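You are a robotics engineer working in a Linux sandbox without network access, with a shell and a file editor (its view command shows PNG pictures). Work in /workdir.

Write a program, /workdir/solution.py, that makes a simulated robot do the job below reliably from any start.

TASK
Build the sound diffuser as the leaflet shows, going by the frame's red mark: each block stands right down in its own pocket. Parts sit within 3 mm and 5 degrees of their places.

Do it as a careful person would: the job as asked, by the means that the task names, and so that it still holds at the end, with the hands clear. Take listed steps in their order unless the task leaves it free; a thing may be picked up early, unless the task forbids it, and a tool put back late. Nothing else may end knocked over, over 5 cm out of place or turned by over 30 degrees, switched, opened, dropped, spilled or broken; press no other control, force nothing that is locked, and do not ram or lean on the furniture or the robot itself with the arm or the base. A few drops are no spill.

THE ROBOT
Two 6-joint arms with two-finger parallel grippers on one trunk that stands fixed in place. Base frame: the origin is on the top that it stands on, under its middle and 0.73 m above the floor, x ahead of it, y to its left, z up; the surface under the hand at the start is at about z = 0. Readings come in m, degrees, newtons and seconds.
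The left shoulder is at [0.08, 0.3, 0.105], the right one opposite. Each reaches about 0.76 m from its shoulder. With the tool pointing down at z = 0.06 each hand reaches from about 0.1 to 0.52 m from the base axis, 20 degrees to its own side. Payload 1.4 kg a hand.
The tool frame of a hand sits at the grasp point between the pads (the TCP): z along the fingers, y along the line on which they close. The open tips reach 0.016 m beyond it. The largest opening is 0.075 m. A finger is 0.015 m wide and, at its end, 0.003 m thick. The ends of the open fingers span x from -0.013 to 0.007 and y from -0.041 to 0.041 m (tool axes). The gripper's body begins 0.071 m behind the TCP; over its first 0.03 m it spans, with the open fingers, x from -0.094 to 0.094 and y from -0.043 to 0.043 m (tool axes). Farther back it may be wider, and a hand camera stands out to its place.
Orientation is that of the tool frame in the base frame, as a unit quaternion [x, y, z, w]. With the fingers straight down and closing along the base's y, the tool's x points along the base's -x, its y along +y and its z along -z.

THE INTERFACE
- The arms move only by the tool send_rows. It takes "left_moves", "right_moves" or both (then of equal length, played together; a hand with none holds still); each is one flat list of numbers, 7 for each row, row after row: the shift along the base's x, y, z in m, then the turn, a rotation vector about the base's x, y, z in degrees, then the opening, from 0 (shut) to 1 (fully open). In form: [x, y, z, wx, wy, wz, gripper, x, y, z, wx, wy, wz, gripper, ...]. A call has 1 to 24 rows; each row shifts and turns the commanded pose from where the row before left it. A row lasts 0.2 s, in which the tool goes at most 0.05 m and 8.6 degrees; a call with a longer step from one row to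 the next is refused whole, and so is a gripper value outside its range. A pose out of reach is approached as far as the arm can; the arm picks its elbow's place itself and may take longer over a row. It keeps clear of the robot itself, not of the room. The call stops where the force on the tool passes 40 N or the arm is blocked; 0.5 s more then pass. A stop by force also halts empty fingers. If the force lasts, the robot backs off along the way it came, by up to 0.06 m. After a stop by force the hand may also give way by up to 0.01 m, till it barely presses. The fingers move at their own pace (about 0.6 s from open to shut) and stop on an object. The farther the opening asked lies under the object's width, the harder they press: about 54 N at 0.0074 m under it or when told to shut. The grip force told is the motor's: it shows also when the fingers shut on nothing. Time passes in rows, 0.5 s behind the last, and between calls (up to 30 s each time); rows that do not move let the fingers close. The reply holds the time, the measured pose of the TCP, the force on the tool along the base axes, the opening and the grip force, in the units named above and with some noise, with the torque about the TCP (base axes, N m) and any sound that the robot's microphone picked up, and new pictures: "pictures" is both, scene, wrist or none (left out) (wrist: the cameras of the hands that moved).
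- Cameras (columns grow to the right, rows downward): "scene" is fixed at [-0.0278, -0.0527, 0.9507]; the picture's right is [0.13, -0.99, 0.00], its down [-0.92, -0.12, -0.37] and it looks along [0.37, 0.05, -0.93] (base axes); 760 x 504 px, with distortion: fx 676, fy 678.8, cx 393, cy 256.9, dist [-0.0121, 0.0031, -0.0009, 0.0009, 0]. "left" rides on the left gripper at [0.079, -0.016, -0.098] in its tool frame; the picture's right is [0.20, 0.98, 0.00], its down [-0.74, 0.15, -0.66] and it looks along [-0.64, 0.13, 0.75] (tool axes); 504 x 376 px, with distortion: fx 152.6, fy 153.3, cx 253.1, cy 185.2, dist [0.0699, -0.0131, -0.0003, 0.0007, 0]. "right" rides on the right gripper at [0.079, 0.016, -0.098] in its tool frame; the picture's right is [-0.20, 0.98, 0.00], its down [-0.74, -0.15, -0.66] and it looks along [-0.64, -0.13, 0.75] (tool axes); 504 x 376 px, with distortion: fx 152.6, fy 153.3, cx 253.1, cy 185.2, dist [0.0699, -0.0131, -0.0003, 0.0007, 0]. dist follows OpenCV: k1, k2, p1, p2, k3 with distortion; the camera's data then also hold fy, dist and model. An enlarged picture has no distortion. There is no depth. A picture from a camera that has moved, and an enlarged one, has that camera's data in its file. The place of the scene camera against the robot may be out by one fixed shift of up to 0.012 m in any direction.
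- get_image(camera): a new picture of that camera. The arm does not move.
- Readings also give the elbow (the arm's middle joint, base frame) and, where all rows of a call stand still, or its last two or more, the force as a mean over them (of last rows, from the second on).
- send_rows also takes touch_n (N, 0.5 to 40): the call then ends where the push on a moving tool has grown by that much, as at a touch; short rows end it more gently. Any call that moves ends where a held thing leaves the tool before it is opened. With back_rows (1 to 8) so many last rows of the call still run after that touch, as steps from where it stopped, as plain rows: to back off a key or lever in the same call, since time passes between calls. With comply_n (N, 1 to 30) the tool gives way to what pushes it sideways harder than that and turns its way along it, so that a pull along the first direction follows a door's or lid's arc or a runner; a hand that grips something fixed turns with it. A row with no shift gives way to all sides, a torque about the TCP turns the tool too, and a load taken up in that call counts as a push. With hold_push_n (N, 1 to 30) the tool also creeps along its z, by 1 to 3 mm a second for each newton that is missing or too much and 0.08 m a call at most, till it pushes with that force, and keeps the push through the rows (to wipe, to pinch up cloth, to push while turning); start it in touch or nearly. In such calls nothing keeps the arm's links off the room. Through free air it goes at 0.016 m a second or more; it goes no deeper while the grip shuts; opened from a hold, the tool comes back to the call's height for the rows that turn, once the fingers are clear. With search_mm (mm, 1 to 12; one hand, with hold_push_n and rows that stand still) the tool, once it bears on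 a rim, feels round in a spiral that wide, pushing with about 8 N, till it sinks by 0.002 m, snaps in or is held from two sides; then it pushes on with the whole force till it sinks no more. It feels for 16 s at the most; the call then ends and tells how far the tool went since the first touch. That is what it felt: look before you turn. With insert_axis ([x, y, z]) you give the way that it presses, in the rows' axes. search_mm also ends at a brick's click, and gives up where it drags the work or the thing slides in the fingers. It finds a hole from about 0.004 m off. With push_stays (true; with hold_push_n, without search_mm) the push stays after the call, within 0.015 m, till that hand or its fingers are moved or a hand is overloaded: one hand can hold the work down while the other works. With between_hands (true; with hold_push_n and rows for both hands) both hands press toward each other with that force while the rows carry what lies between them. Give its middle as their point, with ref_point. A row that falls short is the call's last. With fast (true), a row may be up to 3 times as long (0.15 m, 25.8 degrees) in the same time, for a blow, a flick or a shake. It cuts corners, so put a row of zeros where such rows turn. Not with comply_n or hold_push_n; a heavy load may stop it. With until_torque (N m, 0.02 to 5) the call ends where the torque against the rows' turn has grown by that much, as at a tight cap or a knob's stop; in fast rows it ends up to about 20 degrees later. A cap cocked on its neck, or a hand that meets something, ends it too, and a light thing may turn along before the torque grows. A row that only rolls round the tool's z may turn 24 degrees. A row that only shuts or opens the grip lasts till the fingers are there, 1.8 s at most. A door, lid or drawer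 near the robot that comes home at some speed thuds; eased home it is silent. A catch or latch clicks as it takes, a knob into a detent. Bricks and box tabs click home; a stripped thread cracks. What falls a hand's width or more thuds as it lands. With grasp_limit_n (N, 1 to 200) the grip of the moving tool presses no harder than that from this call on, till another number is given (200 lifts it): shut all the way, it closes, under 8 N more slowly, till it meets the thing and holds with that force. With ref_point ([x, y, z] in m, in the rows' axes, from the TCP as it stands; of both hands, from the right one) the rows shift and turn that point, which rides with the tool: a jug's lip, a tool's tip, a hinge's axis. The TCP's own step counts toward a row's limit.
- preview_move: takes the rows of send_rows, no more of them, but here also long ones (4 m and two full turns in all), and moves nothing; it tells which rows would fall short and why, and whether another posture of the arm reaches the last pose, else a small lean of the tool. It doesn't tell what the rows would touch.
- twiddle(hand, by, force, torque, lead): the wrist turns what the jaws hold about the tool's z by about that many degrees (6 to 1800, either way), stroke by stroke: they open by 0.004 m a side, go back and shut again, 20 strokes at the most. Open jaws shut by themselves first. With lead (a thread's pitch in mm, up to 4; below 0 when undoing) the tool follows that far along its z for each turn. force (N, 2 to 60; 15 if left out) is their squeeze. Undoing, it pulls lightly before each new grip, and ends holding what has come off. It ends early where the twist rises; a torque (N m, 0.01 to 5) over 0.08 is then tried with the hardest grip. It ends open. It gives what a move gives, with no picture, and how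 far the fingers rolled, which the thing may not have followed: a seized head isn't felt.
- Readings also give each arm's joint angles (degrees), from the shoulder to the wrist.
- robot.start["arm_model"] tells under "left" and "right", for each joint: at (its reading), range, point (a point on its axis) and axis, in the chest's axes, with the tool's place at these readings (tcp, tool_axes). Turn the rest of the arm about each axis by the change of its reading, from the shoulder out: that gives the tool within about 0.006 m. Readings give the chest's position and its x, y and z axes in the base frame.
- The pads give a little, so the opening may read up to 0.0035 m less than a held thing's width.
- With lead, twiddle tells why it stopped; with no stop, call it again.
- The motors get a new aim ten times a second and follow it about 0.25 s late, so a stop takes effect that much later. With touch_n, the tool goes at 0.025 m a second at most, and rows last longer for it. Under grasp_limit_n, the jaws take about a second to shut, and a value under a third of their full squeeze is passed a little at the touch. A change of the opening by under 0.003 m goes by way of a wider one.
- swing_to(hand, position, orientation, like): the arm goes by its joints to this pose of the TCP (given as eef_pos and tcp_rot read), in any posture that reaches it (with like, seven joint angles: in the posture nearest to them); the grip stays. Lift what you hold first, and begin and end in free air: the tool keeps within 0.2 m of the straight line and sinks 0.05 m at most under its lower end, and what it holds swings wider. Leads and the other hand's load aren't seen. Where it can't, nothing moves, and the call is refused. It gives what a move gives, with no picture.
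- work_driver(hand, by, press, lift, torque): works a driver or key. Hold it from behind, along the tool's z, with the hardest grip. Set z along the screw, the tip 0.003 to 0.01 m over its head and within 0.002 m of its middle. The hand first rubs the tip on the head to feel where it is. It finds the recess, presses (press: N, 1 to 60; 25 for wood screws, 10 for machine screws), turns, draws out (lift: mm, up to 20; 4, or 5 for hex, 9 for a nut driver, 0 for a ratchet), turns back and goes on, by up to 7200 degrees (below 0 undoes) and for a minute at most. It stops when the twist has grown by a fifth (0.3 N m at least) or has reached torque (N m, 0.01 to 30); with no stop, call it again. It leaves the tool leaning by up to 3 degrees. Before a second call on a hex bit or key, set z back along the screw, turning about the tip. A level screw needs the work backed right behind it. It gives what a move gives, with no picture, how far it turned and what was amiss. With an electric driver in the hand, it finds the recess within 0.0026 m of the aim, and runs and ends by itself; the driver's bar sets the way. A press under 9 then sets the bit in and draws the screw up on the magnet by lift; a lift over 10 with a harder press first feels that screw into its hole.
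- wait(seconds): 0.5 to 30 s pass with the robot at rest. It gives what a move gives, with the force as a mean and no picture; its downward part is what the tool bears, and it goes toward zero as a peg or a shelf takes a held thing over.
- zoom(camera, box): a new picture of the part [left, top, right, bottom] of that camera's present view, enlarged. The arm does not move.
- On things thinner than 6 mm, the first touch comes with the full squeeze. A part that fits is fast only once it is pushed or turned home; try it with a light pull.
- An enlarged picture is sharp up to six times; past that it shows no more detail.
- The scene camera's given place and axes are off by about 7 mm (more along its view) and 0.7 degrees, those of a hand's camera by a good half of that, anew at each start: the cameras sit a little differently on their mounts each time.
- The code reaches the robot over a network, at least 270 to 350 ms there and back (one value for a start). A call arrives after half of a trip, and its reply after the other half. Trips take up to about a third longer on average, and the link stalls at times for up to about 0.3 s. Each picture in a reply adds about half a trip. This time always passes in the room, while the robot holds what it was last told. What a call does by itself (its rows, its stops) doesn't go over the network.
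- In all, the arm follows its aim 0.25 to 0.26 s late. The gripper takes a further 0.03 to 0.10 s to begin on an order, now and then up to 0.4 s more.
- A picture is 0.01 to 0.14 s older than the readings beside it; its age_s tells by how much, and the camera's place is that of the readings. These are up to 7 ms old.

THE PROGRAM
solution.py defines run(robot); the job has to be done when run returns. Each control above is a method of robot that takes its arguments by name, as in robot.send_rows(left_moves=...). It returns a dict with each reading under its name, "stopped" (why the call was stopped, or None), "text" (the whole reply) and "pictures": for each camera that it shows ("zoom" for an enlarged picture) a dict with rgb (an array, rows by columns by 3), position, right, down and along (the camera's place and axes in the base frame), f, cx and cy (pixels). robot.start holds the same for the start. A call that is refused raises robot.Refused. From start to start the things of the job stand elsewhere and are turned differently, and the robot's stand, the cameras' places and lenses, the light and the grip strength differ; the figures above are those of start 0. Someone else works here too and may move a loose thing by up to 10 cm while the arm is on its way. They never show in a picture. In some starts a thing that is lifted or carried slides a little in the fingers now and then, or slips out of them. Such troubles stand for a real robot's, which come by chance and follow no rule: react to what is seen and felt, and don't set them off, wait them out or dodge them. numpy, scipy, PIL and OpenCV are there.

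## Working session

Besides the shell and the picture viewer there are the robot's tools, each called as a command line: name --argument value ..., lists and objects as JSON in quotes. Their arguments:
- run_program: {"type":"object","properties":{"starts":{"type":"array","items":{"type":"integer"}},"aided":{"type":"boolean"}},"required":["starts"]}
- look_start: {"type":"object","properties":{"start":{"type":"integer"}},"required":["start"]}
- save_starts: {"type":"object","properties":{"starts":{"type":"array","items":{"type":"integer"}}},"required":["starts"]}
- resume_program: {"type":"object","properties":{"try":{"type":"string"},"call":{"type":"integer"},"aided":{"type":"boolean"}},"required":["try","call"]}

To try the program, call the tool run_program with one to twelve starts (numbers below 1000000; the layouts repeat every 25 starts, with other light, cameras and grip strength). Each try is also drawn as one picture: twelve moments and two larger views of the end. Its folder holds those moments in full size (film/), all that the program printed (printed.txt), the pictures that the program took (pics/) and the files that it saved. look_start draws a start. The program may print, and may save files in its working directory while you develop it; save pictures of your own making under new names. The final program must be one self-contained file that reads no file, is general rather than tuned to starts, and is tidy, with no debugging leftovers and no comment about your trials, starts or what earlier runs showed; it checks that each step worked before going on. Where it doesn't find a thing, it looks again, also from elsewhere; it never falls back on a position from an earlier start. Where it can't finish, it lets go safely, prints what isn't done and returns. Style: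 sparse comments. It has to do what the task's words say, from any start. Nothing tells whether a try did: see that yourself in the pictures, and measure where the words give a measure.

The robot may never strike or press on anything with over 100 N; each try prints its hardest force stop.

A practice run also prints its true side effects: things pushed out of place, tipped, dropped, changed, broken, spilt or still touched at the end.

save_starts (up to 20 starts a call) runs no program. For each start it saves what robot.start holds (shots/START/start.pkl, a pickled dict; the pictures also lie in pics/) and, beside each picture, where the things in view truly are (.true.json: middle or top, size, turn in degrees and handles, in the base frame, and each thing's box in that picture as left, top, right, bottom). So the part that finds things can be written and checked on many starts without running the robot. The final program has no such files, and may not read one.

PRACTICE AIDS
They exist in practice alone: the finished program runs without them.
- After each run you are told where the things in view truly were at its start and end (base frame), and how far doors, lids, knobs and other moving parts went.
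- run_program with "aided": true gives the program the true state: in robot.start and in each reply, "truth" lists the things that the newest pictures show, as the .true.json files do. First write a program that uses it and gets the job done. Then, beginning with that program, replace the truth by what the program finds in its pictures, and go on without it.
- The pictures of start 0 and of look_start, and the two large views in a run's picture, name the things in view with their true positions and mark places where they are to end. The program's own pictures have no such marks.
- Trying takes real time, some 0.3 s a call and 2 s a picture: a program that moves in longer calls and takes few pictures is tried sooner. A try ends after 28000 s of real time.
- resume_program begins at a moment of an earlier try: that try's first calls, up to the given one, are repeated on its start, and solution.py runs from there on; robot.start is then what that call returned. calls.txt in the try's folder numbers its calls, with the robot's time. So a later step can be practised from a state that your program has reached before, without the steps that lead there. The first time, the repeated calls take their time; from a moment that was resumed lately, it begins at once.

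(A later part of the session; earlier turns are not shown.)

```bash
cd /workdir && cat src/job.py
```

```text
# ---------------------------------------------------------------- keeping track of things

UNSEEN_LEAFLETS = (pose(turns(Y, LEAFLET_LEAN), [0.39, 0, 0]), np.array([[0, -1, 0], [0.3, 1, 0.31]]))
UNSEEN_THINGS = (HERE, np.array([[0.12, -1, -1], [1, 1, 0.17]]))
UNSEEN_BLOCKS = (HERE, np.array([[-1, -1, -1], [1, 1, 0.11]]))
OVER_FRAME = np.array([[-OUTER, -OUTER, 0], [OUTER, OUTER, 0.16]])
# How far a thing may have shifted unnoticed: on the table, in the fingers, in its pocket.
NUDGED, SLID, UNSEATED = spread([0, 0, 4], [5, 5, 0]), spread([1, 5, 1], [3, 0.5, 3]), spread(3, [2, 2, 5])


def around(point, radius, height=0.1):
    return point * [1, 1, 0] + np.r_[radius * AXES[:2], -radius * AXES[:2], height * AXES[2:]]


class Lookout:
    """Moves the hands about and finds the frame, the leaflets and the blocks."""

    def __init__(self, robot):
        self.world = World(robot.start)
        self.arms = Arms(robot, self.world)
        self.first = [self.arms.wrap(robot.start["pictures"][h], h) for h in HANDS]
        self.world.zones = [UNSEEN_LEAFLETS, UNSEEN_THINGS]
        self.eyes, self.spots, self.bare, self.unseen = [], None, None, 1

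    def planner(self, hand):
        w, block = self.world, self.world.load(hand)
        return Planner(w, hand, max(self.arms.grip[hand], self.arms.gap(hand)), block and (block.kind, w.local(block)))

    def travel(self, planner, q, above=0.0):
        """Goes to the angles q, or to that far above them."""
        hand = planner.hand
        for _ in range(3):
            legs = planner.route(self.arms.q(hand), q, above)
            if legs is None:
                raise Trouble("no clear way")
            if self.arms.follow(hand, legs, 0.03 if self.world.load(hand) else 0.04):
                return
        raise Trouble("the arm falls short")

    def rise(self, hand, height):
        self.arms.follow(hand, [self.planner(hand).column(self.arms.q(hand), height)[0]], 0.015)

    def aloft(self, hand):
        """A planner that also keeps clear of blocks whose places are not known."""
        w, planner = self.world, self.planner(hand)
        planner.doubtful = [UNSEEN_BLOCKS] + [(w.pose(w.frame), OVER_FRAME)] * w.frame.known
        return planner

    def park(self, hand):
        if not self.world.parked(hand):
            self.travel(self.aloft(hand), PARK[hand])

    def use(self, hand):
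        self.park(OTHER[hand])

    def view(self, hand, target, radius=0.17):
        """A picture of a patch of the table, from a place not used lately."""
        self.use(hand)
        planner = self.aloft(hand)
        for q, _ in zip(planner.viewpoints(target * [1, 1, 0], radius, self.eyes[-8:]), range(6)):
            try:
                self.travel(planner, q)
            except Trouble:
                continue
            pic = self.arms.look(hand, around(target, radius + 0.03))
            self.eyes.append(pic.T[:3, 3])
            return pic
        raise Trouble("no place to look from")

    def viewer(self, point):
        w = self.world
        hands = list(filter(w.load, HANDS)) or list(filter(w.calibrated, HANDS)) or HANDS
        return min(hands, key=lambda h: np.linalg.norm(w.foot(h) - point) + 0.08 * w.parked(h))

    def sight_frame(self, pic):
        w = self.world
        seen = w.sight(pic, w.frame, [NUDGED], SEEN if w.calibrated(pic.camera) else 0.65)
        w.sightings[pic.camera] += bool(seen)
        return seen

    def find_frame(self, *hints):
        """Returns the picture in which it is found."""
        w = self.world
        hints = [*hints, *(T[:3, 3] for T in frame_guesses(self.arms.scene())[:2])]
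        for hint in hints + [np.array([0.3, y, 0]) for y in (0, -0.3, 0.3, -0.15, 0.15, 0)]:
            pic = self.view(self.viewer(hint), hint)
            for T in frame_guesses(pic, 0.08):
                before = w.x.copy(), w.P.copy(), w.frame.T
                w.set(w.frame, T, spread([0.1, 0.1, 8], [30, 30, 0.3]))
                if w.sight(pic, w.frame, least=0.68):
                    w.sightings[pic.camera] += 1
                    return pic
                w.x, w.P, w.frame.T = before
        raise Trouble("the frame is not found")

    def raise_hands(self):
        w, arms = self.world, self.arms
        for hand, pic in zip(HANDS, self.first):
            w.sight(pic, w.fingers[hand], least=0.5)
            planner = self.planner(hand)
            up = planner.climb(arms.q(hand), 0.08)
            arms.follow(hand, [up, planner.line(up[-1], PARK[hand])])

    def sight_leaflets(self, pictures):
        w = self.world
        pictures = pictures + [pic for pic in self.first if w.calibrated(pic.camera)]
        self.realign(pictures)
        w.leaflets = [T for score, T in find_leaflets(pictures, w.pose(w.frame)[:3, 3]) if score > 0.14]

    def survey(self):
        w = self.world
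        pictures = [self.find_frame()]
        middle = w.pose(w.frame)[:3, 3]
        hands = [h for h in HANDS if abs(w.foot(h)[1] - middle[1]) < 0.55]
        patches = [np.array([x, middle[1] + y, 0]) for x, y in
                   ((0.18, 0.22), (0.42, 0.22), (0.45, 0), (0.42, -0.22), (0.18, -0.22), (0.12, 0))]
        for hand in sorted(hands, key=w.parked):
            for _ in range(5):
                if not w.calibrated(hand):
                    pictures.append(self.view(hand, middle))
                    self.sight_frame(pictures[-1])
            for patch in patches:
                if hand == min(hands, key=lambda h: np.linalg.norm(w.foot(h) - patch)):
                    pictures.append(self.view(hand, patch))
                    self.sight_frame(pictures[-1])
        self.sight_leaflets(pictures)
        for T in w.leaflets:
            corner = min(apply(T, LEAFLET * [0, 1, 0]), key=lambda p: np.linalg.norm(p - middle))
            pictures.append(self.view(self.viewer(corner), corner, 0.12))
            self.sight_frame(pictures[-1])
        self.sight_leaflets(pictures)
        w.zones = [(HERE, np.array([[0.12, middle[1] + 0.43, -1], [1, 2, 0.19]])),
                   (HERE, np.array([[0.12, -2, -1], [1, middle[1] - 0.45, 0.19]]))]
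        self.spots = grid([0.03, middle[1] - 0.38, 0], [0.6, middle[1] + 0.39, 1e-3], 0.02)
        self.search(pictures)
        self.realign(pictures)
        solids, self.bare = w.solids(), 0
        for pic in pictures:
            like, in_view = pic.colour_at(self.spots, TABLE)
            self.bare += (like - 0.25) * (in_view & pic.unhidden(self.spots, solids))

    def realign(self, pictures):
        for hand in HANDS:
            self.world.new_posture(hand)
        for pic in pictures:
            pic.T = self.world.camera(pic)

    def find_blocks(self, pictures, near, looks):
        """Fits the missing blocks: standing ones first, then, near a point, fallen ones.
        Returns the places of faint fits that have not yet had that many looks."""
        w, found, faint = self.world, [], []
        self.realign(pictures)
        F, flat = w.pose(w.frame), spread([0.1, 0.1, 3], [5, 5, 0.3])
        for kind in (TEAL, ORANGE, BROWN, CREAM):
            missing = [b for b in w.blocks if b.kind == kind and not b.known]
            if not missing:
                continue
            solids = w.solids()
            fits = [(*fit, flat) for fit in table_fits(pictures, kind, False, F[1, 3], solids)]
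            if near is not None:
                fits += [(*fit, flat / 3) for fit in pocket_fits(pictures, kind, F, solids)]
                if sum(score > 0.75 and w.rests(kind, T) for score, T, _ in fits) < len(missing):
                    fits += [(*fit, flat) for fit in table_fits(pictures, kind, True, F[1, 3], solids)]
                    fits += [(score - 0.06, T, spread(3, 4)) for score, T in loose_fits(pictures, kind, near, solids)]
            for score, T, sigma in sorted(fits, key=lambda fit: -fit[0]):
                if missing and score > 0.52 and w.rests(kind, T):
                    block = missing.pop()
                    if score < 0.68 and sum(pic.judge(kind, T, solids)[1] > 0.5 for pic in pictures) < looks:
                        faint.append(T[:3, 3])
                    else:
                        found.append(block)
                        w.set(block, T, sigma)
        for pic in pictures if found else []:
            w.new_posture(pic.camera)
            for block in found:
                w.sight(pic, block, [NUDGED], 0.6)
        for block in found:
            w.count_in(block)
        self.realign(pictures)
        return faint

    def traces(self, pictures, kinds):
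        """For each spot of the table, how much it shows the colour of such a block that nothing known accounts for."""
        solids, votes = [(boxes + [[-0.012], [0.012]], T) for boxes, T in self.world.solids()], 0
        for pic in pictures:
            table, in_view = pic.colour_at(self.spots, TABLE)
            like = np.max([pic.colour_at(self.spots, kind)[0] for kind in kinds], 0)
            votes += np.maximum(like - table - 0.3, -0.3) * (in_view & pic.unhidden(self.spots, solids))
        return np.clip(votes, 0, 1) * (self.bare > -0.1)

    def search(self, pictures, near=None, views=8):
        """Looks at what has been seen least, first near a point and at traces, till all blocks are found."""
        w, spots, focus, scenes, heed = self.world, self.spots + [0, 0, 0.02], near, [], 2
        close = np.linalg.norm(spots[:, None] - spots, axis=2) < 0.09
        for k in range(views + 1):
            faint = self.find_blocks(pictures, focus, 4 * (k < views)) if len(pictures) > 1 else []
            solids, kinds, unseen = w.solids(), {b.kind for b in w.blocks if not b.known}, self.unseen
            for pic in pictures:
                unseen = unseen * (1 - 0.6 * pic.colour_at(spots, TABLE)[1] * pic.unhidden(spots, solids))
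            if k == views or not kinds:
                self.unseen = unseen if kinds else 1
                return
            chance = unseen * (np.all([box_distance(spots, T, boxes[0]) > 0 for boxes, T in solids], 0) + 0.05)
            if near is not None:
                if k == 3:
                    for hand in HANDS:
                        self.park(hand)
                    scenes.append(self.arms.scene())
                distance = np.linalg.norm(spots - near * [1, 1, 0], axis=1)
                chance = (chance + 0.02) * (0.03 + np.exp(-(distance / 0.1) ** 2))
                chance += heed * self.traces(pictures + scenes, kinds)
            best = (close @ chance).argmax()
            spot = faint[0] if faint else spots[best]
            focus, heed = None if near is None else spot, heed * (1 - 0.3 * close[best])
            pictures.append(self.view(self.viewer(spot), spot, 0.13))
            self.check(pictures[-1])

    def check(self, pic, *first):
        """Sights what the picture should show and forgets the loose blocks that are not there.
        Tells whether the frame, or what stands in it, is seen in its place."""
        w = self.world
        seen = {block: w.sight(pic, block, [UNSEATED, 3 * UNSEATED] if block.pocket else [NUDGED]) for block in first}
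        seen[w.frame] = self.sight_frame(pic)
        for block in w.blocks:
            if block.known and block not in seen and block.parent not in HANDS:
                seen[block] = w.sight(pic, block, [] if block.pocket else [NUDGED])
        seated = [seen.get(block) for block in w.blocks if block.pocket]
        confirmed = seen[w.frame] or seated.count(True) > 1 + 2 * seated.count(False)
        for block in w.blocks:
            if seen.get(block) is False:
                block.misses += bool(confirmed)
                if block in first or not block.pocket or block.misses > 1:
                    w.forget(block)
            elif seen.get(block):
                block.misses = 0
                if block in first and block.pocket:
                    w.set(block, w.pose(block), spread(3, 4))
                w.count_in(block)
        return confirmed


# ---------------------------------------------------------------- the job

SQUEEZE, PATIENCE, STEPS = 0.03, 16, 90
# Heights of a block's foot over the pocket's floor: just above the rim, and deep enough to let go.
HOVER, INSIDE = 0.019, 0.0075
# Tilts at which a block is put on the table; a short one that is let go on its edge settles upright.
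FLAT, ON_EDGE = 90 * RAD, 25 * RAD


class Job(Lookout):

    def pockets(self, kind):
        return [(pocket_pose(*pocket), 0, pocket) for pocket in self.world.vacant(kind)]

    def table_map(self, without):
        """For each spot of the table, the room round it and how well it suits as a place to put a block."""
        w, spots = self.world, self.spots
        room = np.min([box_distance(spots + [0, 0, 0.02], w.pose(t), FINE[t.kind].bounds)
                       for t in w.things() if t not in without], 0)
        room = np.min([room, KDTree(spots[self.bare < -0.1]).query(spots)[0] + 0.01,
                       *(box_distance(spots + [0, 0, 0.02], T, LEAFLET) - 0.04 for T in w.leaflets)], 0)
        reach = np.min([np.abs(np.linalg.norm(spots - w.foot(h), axis=1) - 0.3) for h in HANDS if w.calibrated(h)], 0)
        distance = np.linalg.norm(spots - w.pose(w.frame)[:3, 3], axis=1)
        return room, 1 + 20 * np.minimum(room, 0.08) - 3 * reach - 2 * distance

    def slides(self, block, without=()):
        """Goals on bare table within a short slide of the block."""
        T, (room, merit) = self.world.pose(block), self.table_map([block, *without])
        distance = np.linalg.norm(self.spots - T[:3, 3] * [1, 1, 0], axis=1)
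        merit = (2 + merit - 80 * distance ** 2) * (room > 0.025) * (distance > 0.045)
        return [(inv(self.world.pose(self.world.frame)) @ pose(T[:3, :3], S[:3, 3] + [0, 0, T[Z, 3]]), 0.1 * k, None)
                for k, S in enumerate(peaks(pose(None, self.spots), merit, 0, 16, 0.025))]

    def clearings(self, block, tilt=0, avoid=None, away=0):
        """Goals on bare table with room round them, where an arm works at ease."""
        w, spots, length = self.world, self.spots, LENGTHS[block.kind]
        F, (room, merit) = w.pose(w.frame), self.table_map([block])
        merit *= room > max(0.042, length / 2 * math.sin(tilt) + 0.025)
        if avoid is not None:
            merit *= KDTree(avoid * [1, 1, 0]).query(spots)[0] > away
        if avoid is not None or tilt == FLAT:
            merit *= np.linalg.norm(spots - w.pose(block)[:3, 3] * [1, 1, 0], axis=1) > 0.06
        goals, height = [], (length * math.cos(tilt) + SIDE * math.sin(tilt)) / 2
        for k, T in enumerate(peaks(pose(None, spots), merit, 0, 8, 0.05)):
            foot = min((w.foot(h) for h in HANDS if w.calibrated(h)), key=lambda p: np.linalg.norm(p - T[:3, 3]))
            heading = math.atan2(T[1, 3] - foot[1], T[0, 3] - foot[0])
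            yaws = heading + np.array([90, 270, 0, 180] if tilt else [0, 30, 60]) * RAD
            goals += [(inv(F) @ T @ pose(R, [0, 0, height]), 0.3 * k, None) for R in turns(Z, yaws) @ turns(Y, tilt)]
< truncated lines 292-299 >
...lf.due(kind)]:
            move = blocks and (self.way_home(blocks) or self.detour(blocks))
            if move:
                return move
        return None

    def on_frame(self, block):
        w = self.world
        return np.abs(apply(inv(w.pose(w.frame)), w.pose(block)[:3, 3])[:2]).max() < OUTER + 0.01

    def due(self, kind):
        return all(b.pocket for b in self.world.blocks if b.kind < kind)

    def way_home(self, blocks, without=()):
        """A move that takes one of the blocks into a pocket."""
        kind = blocks[0].kind
        return self.due(kind) and best_move(self.arms, blocks, self.pockets(kind), holds(kind), without)

    def way_out(self, block, without=()):
        """A move that takes the block to a better place on the table."""
        kind, fallen = block.kind, abs(self.world.pose(block)[Z, Z]) < 0.9
        ways = [(0, holds(kind) + steep_holds(kind))]
        if fallen:
            ways += [(ON_EDGE, steep_holds(kind))] * (kind == CREAM) + [(FLAT, side_holds(kind))]
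        moves = (best_move(self.arms, [block], self.clearings(block, tilt), grips, without) for tilt, grips in ways)
        move = next(filter(None, moves), None)
        if not move and self.world.level(block) and not self.on_frame(block):
            move = best_slide(self.arms, block, self.slides(block, without), without)
        return move

    def make_room(self, block, way):
        """A move that takes away one of the loose blocks that bar the block's way."""
        w = self.world
        others = [b for b in w.blocks if b.known and not b.pocket and b is not block]
        move = others and way(others)
        if not move:
            return None
        for other in sorted(others, key=lambda b: -apart(w.pose(b), w.pose(block))[0]):
            fewer = [b for b in others if b is not other]
            easier = fewer and way(fewer)
            if easier:
                others, move = fewer, easier
        hand, start, end = move
        tools = start.tool(w), end.pose(w) @ start.hold, end.tool(w)
        swept = np.vstack([apply(T, hand_points(hand, OPEN_GAP)[:, :3]) for T in tools])
        moves = (best_move(self.arms, [b], self.clearings(b, 0, swept, away), holds(b.kind) + steep_holds(b.kind))
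                 for away in (0.11, 0.07, 0.04) for b in others)
        return next(filter(None, moves), None)

    def detour(self, blocks):
        """A move on the table that makes way for a move into a pocket."""
        for block in sorted(blocks, key=lambda b: b.failures):
            move = block.failures > 1 and self.make_room(block, lambda others: self.way_home([block], others))
            move = move or self.way_out(block) or self.make_room(block, lambda others: self.way_out(block, others))
            if move:
                block.failures += 1
                return move
        return None

    def above(self, hand, T, rise):
        """The pose of the tool that far up the climb from T."""
        q = self.world.angles(hand, T, 0)
        if q is None:
            raise Trouble("out of reach")
        return self.world.tool_at(hand, self.planner(hand).climb(q, rise)[-1])

    def approach(self, hand, stop):
        """Brings the fingers down to a block, with two looks at it on the way."""
        w, arms, block = self.world, self.arms, stop.anchor
        planned = stop.pose(w)

        def look(radius):
            known = len(w.things())
            self.check(arms.look(hand, around(planned[:3, 3], radius, 2 * planned[2, 3])), block)
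            if len(w.things()) < known or block.pocket or apart(stop.pose(w), planned)[0] > 0.012:
                raise Trouble("a block is not where it was")
            return block.score > SEEN

        self.use(hand)
        arms.grip[hand] = stop.gap
        self.travel(self.planner(hand), stop.q, APPROACH)
        seen = look(0.13)
        arms.steer(hand, self.above(hand, stop.tool(w), 0.03))
        if not look(0.06) and not seen and block.failures % 4 != 3:
            w.forget(block)
            raise Trouble("the block is not made out")
        for rise in (0.01, 0):
            if arms.steer(hand, self.above(hand, stop.tool(w), rise), touch_n=12):
                self.rise(hand, 0.04)
                w.forget(block)
                raise Trouble("the fingers do not get down to the block")

    def slide(self, hand, start, end):
        """Draws a block that cannot be gripped squarely where it is over the table, with a pinch or a hook."""
        w, arms, block = self.world, self.arms, start.anchor
        arms.set_gap(hand, start.gap)
        self.approach(hand, start)
        for _ in range(2):
            if w.tool(hand)[Z, 3] > start.tool(w)[Z, 3] + 0.0015:
                arms.steer(hand, start.tool(w), touch_n=12)
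        before, planned, shift = w.tool(hand), w.pose(block), (end.pose(w) - start.pose(w))[:3, 3] * [1, 1, 0]
        arms.set_gap(hand, min(SQUEEZE, start.gap))
        arms.steer(hand, shifted(w.tool(hand), stroke(shift, start.gap)), 0.006)
        arms.set_gap(hand, start.gap)
        if not start.gap:
            arms.steer(hand, shifted(w.tool(hand), -LEAD * shift / np.linalg.norm(shift)))
        for _ in range(5):
            if w.tool(hand)[Z, 3] < before[Z, 3] + 0.035:
                w.set(block, shifted(planned, (w.tool(hand) - before)[:3, 3] * [1, 1, 0]), NUDGED)
                self.rise(hand, 0.03)
        self.find_again(block)

    def find_again(self, block):
        self.world.forget(block)
        self.search([], block.T[:3, 3])

    def pick(self, hand, stop):
        w, arms, block = self.world, self.arms, stop.anchor
        self.approach(hand, stop)
        arms.set_gap(hand, SQUEEZE)
        if not 0.036 < arms.gap(hand) < 0.045:
            w.forget(block)
            raise Trouble("the grip has failed")
        held, ideal = inv(w.tool(hand)) @ stop.pose(w), inv(stop.hold)
        tip = rotvec(held[:3, :3] @ ideal[:3, :3].T) * [0, 1, 0]
        w.set(block, pose(rot(tip) @ ideal[:3, :3], held[:3, 3] * [1, 0, 1]), spread([1, 2, 1], [2, 0.7, 2]), hand)

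    def sight_load(self, hand, stop):
        """One picture of the held block and its goal."""
        w, block = self.world, self.world.load(hand)
        pic = self.arms.look(hand, np.r_[w.corners(block), around(stop.pose(w)[:3, 3], 0.08, 0)])
        if w.sight(pic, block, [SLID, 3 * SLID]) is False:
            raise Trouble("the block is not seen in the hand")
        stop.hold = inv(w.local(block))
        if not self.check(pic) and stop.pocket:
            self.find_frame(w.pose(w.frame)[:3, 3])
            raise Trouble("the frame was not where it had been")

    def foot(self, hand, stop):
        """Where the held block's lower end is from its goal."""
        w, block = self.world, self.world.load(hand)
        goal = apply(stop.pose(w), CORNERS * FINE[block.kind].bounds[1])
        return (w.corners(block) - goal)[np.argsort(goal[:, 2])[:4]].mean(0)

    def lower(self, hand, stop, height):
        """Brings the held block down to that height over its goal, in steps that also correct its place."""
        rises = np.arange(height + 0.01, self.foot(hand, stop)[Z] + 0.003, 0.025)[::-1]
        for rise in [*rises, height]:
            for _ in range(4):
                why = self.arms.steer(hand, self.above(hand, stop.tool(self.world, height), rise - height), touch_n=12)
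                if why and why not in SHORTFALLS:
                    return
                if why or np.abs(self.foot(hand, stop)[:2]).max() < 0.004:
                    break

    def insert(self, hand, stop):
        w, arms, aim = self.world, self.arms, np.array([0, 0, HOVER])
        self.lower(hand, stop, HOVER + 0.003)
        self.sight_load(hand, stop)
        for _ in range(8):
            for _ in range(4):
                arms.steer(hand, shifted(stop.tool(w), aim), touch_n=12)
                before = self.foot(hand, stop)
                if np.abs((before - aim) / [0.0007, 0.0007, 0.003]).max() < 1:
                    break
            if np.abs(before[:2]).max() > 0.005:
                break
            w.loosen(w.frame, spread([0, 0, 0.2], [0.7, 0.7, 0]))
            touched = arms.steer(hand, shifted(stop.tool(w, -0.001), aim * [1, 1, 0]), touch_n=8)
            if INSIDE < self.foot(hand, stop)[Z] < 0.0115:
                arms.steer(hand, stop.tool(w, -0.001 if touched else 0.004), touch_n=12)
            self.sight_load(hand, stop)
            after = self.foot(hand, stop)
            if after[Z] > HOVER + 0.006 or not w.level(w.load(hand)):
                break
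            if after[Z] < INSIDE:
                return
            # It stands on the rim: the next try allows for the way the arm drifts on its way down.
            aim[:2] = np.clip((aim + before - after)[:2] / 2, -0.002, 0.002)
            arms.steer(hand, shifted(w.tool(hand), [0, 0, HOVER + 0.003 - after[Z]]))
        raise Trouble("the block does not go in")

    def set_down(self, hand, stop):
        self.lower(hand, stop, 0.008)
        for _ in range(3):
            touched = self.arms.steer(hand, stop.tool(self.world, -0.004), touch_n=7)
            if not touched or self.foot(hand, stop)[Z] < 0.004:
                return
        raise Trouble("the block does not reach the table")

    def place(self, hand, stop):
        w, arms, block = self.world, self.arms, self.world.load(hand)
        stop.hold = planned = inv(w.local(block))
        planner, q = self.planner(hand), w.angles(hand, stop.gate(w), 0)
        if q is None:
            raise Trouble("the goal is out of reach")
        self.travel(planner, q, RUNG * max(2, np.argmax(planner.column(q)[1] > 0.01)))
        self.sight_load(hand, stop)
        shift, turn = apart(stop.hold, planned)
        if shift > 0.005 or turn > 4 * RAD:
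            print(f"{NAMES[block.kind]} block: it has slid in the fingers")
            return
        (self.insert if stop.pocket else self.set_down)(hand, stop)
        arms.set_gap(hand, RELEASE_GAP)
        if stop.pocket:
            w.set(block, stop.seat, IN_POCKET, w.frame, stop.pocket)
        else:
            w.set(block, stop.pose(w), spread([0.1, 0.1, 3], [3, 3, 0.3]))
        self.rise(hand, 0.05)
        if not w.level(block):
            return self.find_again(block)
        self.check(arms.look(hand, around(stop.pose(w)[:3, 3], 0.1)), block)
        if not block.known or block.pocket != stop.pocket:
            raise Trouble("the block is not where it was put")

    def new_goal(self, hand):
        """Where the block in the hand can go as it is now held."""
        w, block = self.world, self.world.load(hand)
        grips = [(inv(w.local(block)), 0)]
        due = self.due(block.kind) and block.failures % 4 != 3 and block.failures < PATIENCE
        for goals in [self.pockets(block.kind)] * due + [self.clearings(block, tilt) for tilt in (0, FLAT)]:
            stops = places(w, hand, goals, grips)
            for stop in sorted(stops, key=lambda stop: stop.cost + 2 * np.abs(stop.q - self.arms.q(hand)).max()):
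                if way_in(self.arms, hand, block, stop):
                    return stop
        return None

    def let_go(self, hand):
        """Lowers the block onto whatever is under it."""
        w, block = self.world, self.world.load(hand)
        try:
            self.arms.steer(hand, shifted(w.tool(hand), [0, 0, -w.corners(block)[:, Z].min()]), touch_n=4)
        finally:
            self.arms.set_gap(hand, OPEN_GAP)
            w.forget(block)
        self.rise(hand, 0.08)

    def carry_out(self, hand, start, end):
        """Makes a move, or goes on with the block that the hand holds."""
        w, arms = self.world, self.arms
        block = start.anchor if start else w.load(hand)
        try:
            if start and start.hold is not end.hold:
                return self.slide(hand, start, end)
            if start:
                self.pick(hand, start)
            self.place(hand, end)
        except Trouble as trouble:
            print(f"{NAMES[block.kind]} block: {trouble}")
            block.failures += 1
            w.mishaps[hand].append((end if w.load(hand) or not start else start).q)
            if w.load(hand) and arms.gap(hand) < 0.036:
                w.forget(block)
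            if not w.load(hand):
                arms.set_gap(hand, start.gap if start else OPEN_GAP)
                self.rise(hand, min(0.06, 0.19 - w.tool(hand)[Z, 3]))

    def inspect(self):
        """Looks the finished diffuser over. True if every block still stands in its pocket."""
        w = self.world
        for _ in range(3):
            middle = w.pose(w.frame)[:3, 3]
            self.check(self.view(self.viewer(middle), middle, 0.12))
        return all(b.pocket for b in w.blocks)

    def step(self):
        """Does the next thing. False when there is none left."""
        w = self.world
        hand = next(filter(w.load, HANDS), None)
        lost = [b for b in w.blocks if not b.known and b.failures < PATIENCE]
        if hand:
            end = w.load(hand).failures < PATIENCE + 3 and self.new_goal(hand)
            if end:
                self.carry_out(hand, None, end)
            else:
                self.let_go(hand)
        elif lost:
            lost[0].failures += 2
            self.search([], w.pose(w.frame if lost[0].T is HERE else lost[0])[:3, 3])
        elif all(b.pocket for b in w.blocks):
            return not self.inspect()
        else:
            move = self.choose()
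            stuck = [b for b in w.blocks if not b.pocket and b.failures < PATIENCE and self.due(b.kind)]
            if move:
                self.carry_out(*move)
            elif stuck:
                print(f"{NAMES[stuck[0].kind]} block: no way to move it is found")
                stuck[0].failures += 3
                self.find_again(stuck[0])
            else:
                return False
        return True

    def attempt(self, action, *args):
        """False only where the action says that it has nothing more to do."""
        try:
            return action(*args) is not False
        except Trouble as trouble:
            print(trouble)
            return True

    def work(self):
        w = self.world
        self.attempt(self.raise_hands)
        for _ in range(3):
            if self.bare is None:
                self.attempt(self.survey)
        for left in range(STEPS * (self.bare is not None), 0, -1):
            if left == 5:
                for block in w.blocks:
                    block.failures = PATIENCE
            if not self.attempt(self.step):
                break
        for hand in HANDS * 2:
            self.attempt(self.park, hand)
        missing = [NAMES[b.kind] for b in w.blocks if not b.pocket]
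        if missing:
            print("Blocks that are not in their pockets:", ", ".join(missing))
        else:
            print("All sixteen blocks stand in their pockets.")


def run(robot):
    Job(robot).work()
```

```bash
cd /workdir && sed -n 286,303p src/job.py && cat src/plan.py
```

```text
        goals, height = [], (length * math.cos(tilt) + SIDE * math.sin(tilt)) / 2
        for k, T in enumerate(peaks(pose(None, spots), merit, 0, 8, 0.05)):
            foot = min((w.foot(h) for h in HANDS if w.calibrated(h)), key=lambda p: np.linalg.norm(p - T[:3, 3]))
            heading = math.atan2(T[1, 3] - foot[1], T[0, 3] - foot[0])
            yaws = heading + np.array([90, 270, 0, 180] if tilt else [0, 30, 60]) * RAD
            goals += [(inv(F) @ T @ pose(R, [0, 0, height]), 0.3 * k, None) for R in turns(Z, yaws) @ turns(Y, tilt)]
        return goals

    def choose(self):
        """The next move: what has fallen on the frame first, then the leaflet's order."""
        w = self.world
        loose = [b for b in w.blocks if b.known and not b.pocket and b.failures < PATIENCE]
        strays = [[b] for b in loose if self.on_frame(b)]
        for blocks in strays + [[b for b in loose if b.kind == kind] for kind in range(4) if self.due(kind)]:
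            move = blocks and (self.way_home(blocks) or self.detour(blocks))
            if move:
                return move
        return None


# ---------------------------------------------------------------- planning

TRAVEL, RUNG = 0.02, 0.01
MAST = [(pose(turns(Y, -22 * RAD), [0.012, 0, 0.07]), np.array([[-0.02, -0.02, 0], [0.02, 0.02, 0.5]])),
        (HERE, np.array([[-0.2, -0.06, 0.5], [0.05, 0.06, 1]]))]
ARM_FOOT = np.array([[-0.036, -0.036, 0], [0.036, 0.036, 0.07]])
# The controller keeps about OWN_ROOM round these cores of the mast's foot, the arm's base and the upper arm.
MAST_FOOT = np.array([[-0.011, -0.011, 0], [0.011, 0.011, 0.045]])
SHOULDER = np.array([[-0.02, -0.01, 0], [0, 0.01, 0.07]])
UPPER_ARM = np.array([[0, -0.005, -0.008], [0, 0.005, 0.26]])
OWN_ROOM = 0.045


class Planner:
    """Collision checks and paths for one arm, with the things as they are now known."""

    def __init__(self, world, hand, gap, load=None, without=()):
        self.world, self.hand, self.kin = world, hand, world.kin[hand]
        self.points, self.pivot = hand_points(hand, gap), np.zeros((1, 3))
        self.camera_end = len(self.points)
        if load is not None:
            self.pivot = apply(load[1], CORNERS * FINE[load[0]].bounds[1])
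            pts = apply(load[1], block_points(load[0]))
            self.points = np.r_[self.points, np.c_[pts, np.zeros(len(pts))]]
        self.doubtful = []
        self.boxes = world.zones + MAST + [(T, LEAFLET) for T in world.leaflets]
        self.boxes += [(pose(None, world.foot(h)), ARM_FOOT) for h in HANDS]
        self.boxes += [(world.pose(t), FINE[t.kind].bounds) for t in world.things()
                       if t not in without and t.parent not in HANDS]
        other = OTHER[hand]
        q = world.kin[other].inverse(world.reading[other]) if world.parked(other) else PARK[other]
        skin = hand_points(other, OPENING)
        skin = apply(world.tool_at(other, q), np.r_[skin[::9], skin[-5:]][:, :3])
        self.other = np.r_[arm_balls(world.kin[other], q[None])[0], np.c_[skin, np.full(len(skin), 0.04)]]

    def own_room(self, qs):
        tools, swing = self.kin.forward(qs), turns(Z, qs[:, 0])
        pts = self.points[:, :3] @ tools[:, :3, :3].transpose(0, 2, 1) + tools[:, None, :3, 3]
        low = box_distance((pts - self.world.foot(self.hand)) @ swing, np.eye(4), SHOULDER)
        high = box_distance((pts - self.kin.links(qs)[:, :1]) @ (swing @ turns(Y, qs[:, 1])), np.eye(4), UPPER_ARM)
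        return (np.min([low, high, box_distance(pts, HERE, MAST_FOOT)], 0) - self.points[:, 3]).min(1) - OWN_ROOM

    def clearance(self, qs):
        """The least distance from anything, for each set of angles."""
        qs, points = np.array(qs), self.points
        tools = self.world.tool_at(self.hand, qs)
        pts = points[:, :3] @ tools[:, :3, :3].transpose(0, 2, 1) + tools[:, None, :3, 3]
        balls = arm_balls(self.kin, qs)
        few = np.r_[0:len(points):5, self.camera_end - 5:self.camera_end]
        least = np.minimum(self.own_room(qs) + 0.01, (pts[..., 2] - points[:, 3]).min(1))
        pts = np.concatenate([pts, balls[:, 3:, :3]], 1)
        radius = np.r_[points[:, 3], balls[0, 3:, 3]]
        few = np.r_[few, len(points):len(radius)]
        for T, box in self.boxes:
            near = np.flatnonzero((box_distance(pts[:, few], T, box) - radius[few]).min(1) < 0.07)
            if len(near):
                least[near] = np.minimum(least[near], (box_distance(pts[near], T, box) - radius).min(1))
        for T, box in self.doubtful:
            room = (box_distance(pts, T, box) - radius).min(1)
            least = np.minimum(least, np.maximum(room, 0.009 + 0.03 * room))
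        other = np.linalg.norm(pts[:, few, None] - self.other[:, :3], axis=3) - self.other[:, 3]
        return np.minimum(least, (other.min(2) - radius[few]).min(1) - 0.01)

    def climb(self, q, rise):
        """Straight up, the fingers swinging outward where the wrist needs it."""
        path, T = [q], self.world.tool_at(self.hand, q)
        for _ in range(round(rise / RUNG)):
            T = shifted(T, [0, 0, RUNG])
            axis = np.array([math.sin(path[-1][0]), -math.cos(path[-1][0]), 0])
            ends = apply(T, self.pivot)
            about = ends[np.argsort(ends[:, 2])[:4]].mean(0)
            for swing in np.arange(0, 6, 0.5) * RAD:
                S = nudged(T, np.r_[swing * axis, 0, 0, 0], about)
                q = self.world.angles(self.hand, S, min(3 * RAD, self.kin.room(path[0])))
                if q is not None:
                    break
            if q is None:
                break
            path.append(q)
            T = S
        return path

    def line(self, a, b):
        n = int(np.abs((b - a) * [0.5, 0.5, 0.45, 0.3, 0.25, 0.15]).sum() / 0.015) + 1
        return [a + (b - a) * k / n for k in range(n + 1)]

    def column(self, q, rise=0.2):
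        """The part of the climb from q that is no tighter than q itself, and the clearance along it."""
        path = self.climb(q, rise)
        room = self.clearance(path)
        tight = np.flatnonzero(room < min(room[0] - 0.001, 0.002))
        n = tight[0] if len(tight) else len(path)
        return path[:n], room[:n]

    def route(self, a, b, above=0.0, tries=100):
        """Three legs from a to b, or to that far above it: up, across and down. None if there is no way."""
        height = [self.world.tool_at(self.hand, q)[2, 3] for q in (a, b)]
        columns = [self.column(q, max(height) + 0.16 - z) for q, z in zip((a, b), height)]
        (up, up_room), (down, down_room) = columns
        exits, last = [], min(round(above / RUNG), len(down) - 1)
        for room, low in ((up_room, 0), (down_room, last)):
            clear = low + np.flatnonzero(room[low:] >= min(TRAVEL, room[low:].max()))
            exits.append(np.union1d(clear[::3], clear[-1:]))
        pairs = sorted(((i, j) for i in exits[0] for j in exits[1]),
                       key=lambda p: p[0] + p[1] + 0.5 * abs((height[0] - height[1]) / RUNG + p[0] - p[1]))

        def clear(path, i, j):
            need = min(TRAVEL - 0.004, max(up_room[i], 0) - 0.0005, max(down_room[j], 0.008) - 0.001)
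            return self.clearance(path[1::4] or path).min() >= need and self.clearance(path).min() >= need

        for i, j in pairs:
            across = self.line(up[i], down[j])
            if clear(across, i, j):
                return [up[:i + 1], across, down[last:j + 1][::-1]]
        for _ in range(tries):
            i, j = pairs[RANDOM.integers(len(pairs))]
            via = (up[i] + down[j]) / 2 + RANDOM.normal(size=6) * [0.2, 0.3, 0.3, 0.3, 0.25, 0.5]
            via[1] -= 0.25
            if self.kin.room(via) > 2 * RAD and self.clearance([via])[0] >= TRAVEL:
                across = self.line(up[i], via) + self.line(via, down[j])[1:]
                if clear(across, i, j):
                    return [up[:i + 1], across, down[last:j + 1][::-1]]
        return None

    def viewpoints(self, target, radius, earlier):
        """Angles from which the hand's camera has a good view of a patch of the table, the best first."""
        qs = RANDOM.uniform(np.array([-125, -45, 45, 30, -50, -112]) * RAD,
                            np.array([125, 45, 145, 84, 50, 112]) * RAD, (20000, 6))
        tools = self.world.tool_at(self.hand, qs)
        cameras = tools @ self.world.mounted(self.hand)
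        ray = target - cameras[:, :3, 3]
        c = (ray[:, None] + radius * np.r_[AXES[:2], -AXES[:2], 0.3 * AXES[2:]]) @ cameras[:, :3, :3]
        shown = (np.abs(c[..., 0]) < 1.5 * c[..., 2]) & (c[..., 1] > -1.1 * c[..., 2]) & (c[..., 1] < 0.15 * c[..., 2])
        distance = np.linalg.norm(ray, axis=1)
        fresh = np.min([np.linalg.norm(cameras[:, :3, 3] - p, axis=1) for p in earlier] + [0 * distance + 0.15], 0)
        merit = 3 * shown.mean(1) - ray[:, 2] / distance - distance + 3 * fresh - 2 * (tools[:, 2, 3] < 0.14)
        for batch in np.argsort(-merit)[:3000].reshape(-1, 50):
            yield from qs[batch[self.clearance(qs[batch]) >= TRAVEL]]


def arm_balls(kin, qs):
    """Spheres along the upper arm (the first five), the forearm and the wrist."""
    shoulder, elbow, end, wrist = kin.links(qs).transpose(1, 0, 2)[:, :, None]
    ahead = np.cross(turns(Z, qs[:, :1])[..., 1], end - wrist) / kin.neck
    t = np.linspace(0, 1, 5)[:, None]
    centres = np.concatenate([shoulder + t * (elbow - shoulder), elbow + t[1:] * (end - elbow),
                              wrist, wrist + 0.06 * ahead], 1)
    return np.dstack([centres, np.tile([0.04] * 4 + [0.05] + [0.04] * 6, (len(qs), 1))])


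# ---------------------------------------------------------------- choosing a move

WIDE_GAP, OPEN_GAP, RELEASE_GAP, GATE, APPROACH = 0.068, 0.055, 0.049, 0.004, 0.06
# A hook's tip starts this high and this far behind the block, and bears down by SINK as it draws.
HOOK_HEIGHT, LEAD, SINK = 0.023, 0.005, 0.01
PAD = np.array([-0.005, 0, 0.006])
QUARTERS = pose(turns(Z, np.arange(4) * math.pi / 2))
SYMMETRIES = np.r_[QUARTERS, pose(turns(X, math.pi)) @ QUARTERS]


def holds(kind, leans=(10, 0, 20, 30, 38, -10, -20, -30)):
    """Poses of the tool at the top end of a block, in the block's axes, each with its cost."""
    found = []
    for lean in leans:
        R = tool_axes(0, lean * RAD)
        for depth, cost in ((0.019, 0), (0.013, 1)) if kind else ((0.012, 0), (0.009, 1.5)):
            height = LENGTHS[kind] / 2 - depth - (R @ [0, 0, FINGER[0, 0]])[2]
            found.append((pose(R, [-(R @ PAD)[0], 0, height]), cost + (abs(lean - 10) / 25) ** 2))
    return found


def steep_holds(kind):
    """Holds from a slant, which can stand a lying block up."""
    found = []
    for lean in (46, 52, 58, 64, 70, -40, -46, -52):
        R = tool_axes(0, lean * RAD)
        for side in (0, 0.006, 0.012):
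            at = np.array([-math.copysign(side, lean), 0, LENGTHS[kind] / 2 - 0.011])
            found.append((pose(R, at - R @ PAD), 2 + 100 * side))
    return found


def tilted_holds(kind):
    """Pinches from the side, good enough to slide a standing block."""
    found = []
    for tilt, lean, side in grid([-18, -54, -0.012], [19, 64, 0.013], [6, 9, 0.012]):
        R = turns(X, tilt * RAD) @ tool_axes(0, lean * RAD)
        at = np.array([side, 0, LENGTHS[kind] / 2 - 0.004 - SIDE / 2 * abs(tilt) * RAD])
        found.append((pose(R, at - R @ PAD), (tilt / 30) ** 2 + (lean / 90) ** 2 + 20 * abs(side)))
    return found


def side_holds(kind):
    """Holds across a lying block."""
    return [(pose(R, [-0.007, 0, along * LENGTHS[kind]] - R @ PAD), 3 * abs(along) + abs(lean - 100) / 20)
            for lean in (100, 90, 115, 130, 75) for R in [tool_axes(0, lean * RAD)] for along in (0, 0.25, -0.25)]


def hook_holds(T, kind, way, R):
    """Shut fingers with the axes R, just behind a block at T that is to go that way, in the block's axes.
    They best slant over a low block's upper edge and meet a taller one with their tips."""
    outline = np.hstack([finger_corners(0, side).reshape(-1, 4, 3) for side in (1, -1)])
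    pts = np.linspace(outline[:5], outline[1:6], 5).reshape(-1, 3) @ R.transpose(0, 2, 1)
    tips = pts[np.arange(len(R)), pts[..., Z].argmin(1)]
    depth = apply(T, CORNERS * FINE[kind].bounds[1])[:, Z].max() - HOOK_HEIGHT
    ahead = np.where(pts[..., Z] < tips[:, Z:] + depth, pts @ way, -1)
    foremost = ahead > ahead.max(1, keepdims=True) - 0.0015
    touch = (pts * foremost[..., None]).sum(1) / foremost.sum(1)[:, None]
    behind = T[:3, 3] - way * (1 / np.abs(way @ T[:3, :3] / FINE[kind].bounds[1]).max() + LEAD)
    slant = np.arctan2((touch - tips) @ way, depth) - 45 * RAD * (depth < 0.025)
    return zip(inv(T) @ pose(R, np.c_[(behind - touch)[:, :2], HOOK_HEIGHT - tips[:, Z]]), 3 * slant ** 2)


class Stop:
    """One end of a move. The block is at seat in the anchor's axes, the tool at hold in the block's."""

    def __init__(self, anchor, seat, hold, cost, gap, pocket=None):
        self.anchor, self.seat, self.hold, self.cost, self.gap, self.pocket = anchor, seat, hold, cost, gap, pocket
        self.q = self.open = None

    def pose(self, world):
        return world.pose(self.anchor) @ self.seat

    def tool(self, world, rise=0.0):
        return shifted(self.pose(world) @ self.hold, [0, 0, rise])

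    def gate(self, world):
        """Where the tool is when the block's foot is just over the rim of its pocket, or the table."""
        return self.tool(world, GATE + (RIM - FLOOR if self.pocket else 0))


def reachable(planner, stops, least, rise):
    """The stops at which the hand has room and from which it can rise straight, the easiest first."""
    world, kept = planner.world, []
    for stop in stops:
        tool = stop.tool(world)
        stop.q = world.angles(planner.hand, tool, 4 * RAD) if tool[2, 2] < -0.3 else None
        if stop.q is not None and world.angles(planner.hand, shifted(tool, [0, 0, rise])) is not None:
            kept.append(stop)
    rooms = planner.clearance([stop.q for stop in kept]) if kept else []
    for stop, room in zip(kept, rooms):
        stop.cost += max(0, 1 - room / (least + 0.008)) * 3 + max(0, 1 - planner.kin.room(stop.q) / (12 * RAD))
        stop.cost += 3 * sum(np.abs(stop.q - q).max() < 4 * RAD for q in world.mishaps[planner.hand])
    return sorted((stop for stop, room in zip(kept, rooms) if room >= least), key=lambda stop: stop.cost)


def picks(world, hand, block, grips, without=()):
    stops = []
    for gap in [OPEN_GAP] if world.level(block) else [WIDE_GAP, OPEN_GAP]:
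        every = [Stop(block, turn, hold, cost, gap) for turn in SYMMETRIES for hold, cost in grips]
        stops += reachable(Planner(world, hand, gap, None, [block, *without]), every, 0.003, 0.02)
    if stops:
        eyes = np.array([(stop.tool(world, 0.04) @ world.mounted(hand))[:3, 3] for stop in stops])
        hidden = [np.any([hidden_by(boxes, T, corner, eyes) for boxes, T in world.solids([block, world.frame])], 0)
                  for corner in sorted(world.corners(block), key=lambda p: p[Z])[4:]]
        for stop, share in zip(stops, np.mean(hidden, 0)):
            stop.cost += 3 * share
    return stops


def hooks(planner, block, way):
    """A search, ever narrower, for the slants at which a hook has most room."""
    yaw, tilt, lean = grid([0, -40, -52], [360, 41, 53], [15, 20, 13]).T * RAD
    T, R = planner.world.pose(block), turns(Z, yaw) @ turns(X, tilt) @ tool_axes(0, lean)
    for least, step in ((-0.005, 6), (0.001, 3), (0.004, 2), (0.005, 0)):
        every = [Stop(block, HERE, *grip, 0) for grip in hook_holds(T, block.kind, way, R)]
        stops = reachable(planner, every, least, 0.02)
        if not stops:
            break
        R = np.array([T[:3, :3] @ stop.hold[:3, :3] @ rot(RANDOM.normal(size=3) * step * RAD * (k > 0))
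                      for stop in stops[:12] for k in range(14)])
    return stops


def places(world, hand, goals, grips, without=()):
    """A goal is a pose in the frame's axes, a cost, and a pocket or else None for the table."""
    stops = [Stop(world.frame, seat, hold, cost, RELEASE_GAP, pocket)
             for goal, cost, pocket in goals for seat in goal @ QUARTERS for hold, _ in grips]
    return reachable(Planner(world, hand, RELEASE_GAP, None, without), stops, 0.001, 0.03)


def way_in(arms, hand, block, stop, without=()):
    """Whether there is a clear column over the stop, for the open hand and for the block in it."""
    if stop.open is None:
        world, picking, lifted = arms.world, stop.anchor is block, [block, *without]
        q = stop.q if picking else world.angles(hand, stop.gate(world))
        room = Planner(world, hand, SIDE, (block.kind, inv(stop.hold)), lifted).column(q)[1]
        column, empty = Planner(world, hand, stop.gap, None, without if picking else lifted).column(stop.q)
        stop.open = (room.max() > 0.012 and (picking or room[0] > -0.002)
                     and empty[3:].max(initial=0) > 0.012 and arms.allows(hand, column[:8]))
    return stop.open


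def best_move(arms, blocks, goals, grips, without=()):
    """The easiest hand, pick and place that bring one of the blocks to one of the goals, or None."""
    world, pairs = arms.world, []
    for hand in filter(world.calibrated, HANDS):
        starts = [start for block in blocks for start in picks(world, hand, block, grips, without)]
        usable = [grip for grip in grips if any(start.hold is grip[0] for start in starts)]
        ends = places(world, hand, goals, usable, [*without, *(blocks if len(blocks) == 1 else [])])
        ways = {pocket: pocket is not None and sum(end.pocket == pocket for end in ends) for _, _, pocket in goals}
        pairs += [(start.cost + end.cost + start.anchor.failures + 0.01 * ways[end.pocket] + 0.3 * world.parked(hand)
                   + 0.2 * abs(start.q[5] - end.q[5]), hand, start, end)
                  for start in starts for end in ends if end.hold is start.hold]
    routes = 0
    for _, hand, start, end in sorted(pairs, key=lambda pair: pair[0]):
        block = start.anchor
        if way_in(arms, hand, block, start, without) and way_in(arms, hand, block, end, without):
            carry = Planner(world, hand, SIDE, (block.kind, inv(start.hold)), [block, *without])
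            if carry.route(start.q, world.angles(hand, end.gate(world)), tries=20):
                return hand, start, end
            routes += 1
            if routes > 12:
                break
    return None


def stroke(shift, gap):
    """The way of a pinch, or of a hook if the fingers are shut, that shifts a block."""
    return shift + [0, 0, 0.003] if gap else shift * (1 + LEAD / np.linalg.norm(shift)) - [0, 0, SINK]


def best_slide(arms, block, goals, without=()):
    """A hand, a pinch or a hook, and an end that slide the block to where it can be gripped, or None."""
    world, T, gone = arms.world, arms.world.pose(block), [block, *without]
    hands = sorted(filter(world.calibrated, HANDS), key=lambda h: np.linalg.norm(world.foot(h) - T[:3, 3]))
    for gap, hand in itertools.product((OPEN_GAP, 0), hands):
        planner, shifts = Planner(world, hand, gap, None, gone), []
        for end in places(world, hand, goals, (holds if abs(T[Z, Z]) > 0.9 else side_holds)(block.kind), gone):
            shift = (end.pose(world) - T)[:3, 3] * [1, 1, 0]
            if len(shifts) > 7 or any(np.allclose(shift, other) for other in shifts):
                continue
            if not gap:
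                starts = hooks(planner, block, shift / np.linalg.norm(shift))
            elif not shifts:
                grips = itertools.product(SYMMETRIES, tilted_holds(block.kind))
                starts = reachable(planner, [Stop(block, turn, *grip, gap) for turn, grip in grips], 0.008, 0.02)
            shifts.append(shift)
            for start in starts[:16]:
                tool = start.tool(world)
                path, aims = ([world.angles(hand, shifted(tool, t * step)) for t in np.linspace(0, 1, 12)]
                              for step in (shift, stroke(shift, gap)))
                if any(q is None for q in path + aims):
                    continue
                load = block.kind, inv(tool) @ shifted(T, [0, 0, 0.012])
                room = Planner(world, hand, gap, load, gone).clearance(path)
                column, empty = Planner(world, hand, gap, None, without).column(start.q, APPROACH)
                if (room.min() > min(0.008, room[0] - 0.001) and planner.clearance(aims).min() > 0
                        and empty[0] > 0 and min(len(column), len(planner.column(path[-1], APPROACH)[0])) > 3
                        and planner.route(arms.q(hand), start.q, APPROACH, 20)
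                        and arms.allows(hand, aims[::-2] + column)):
                    return hand, start, end
    return None
```

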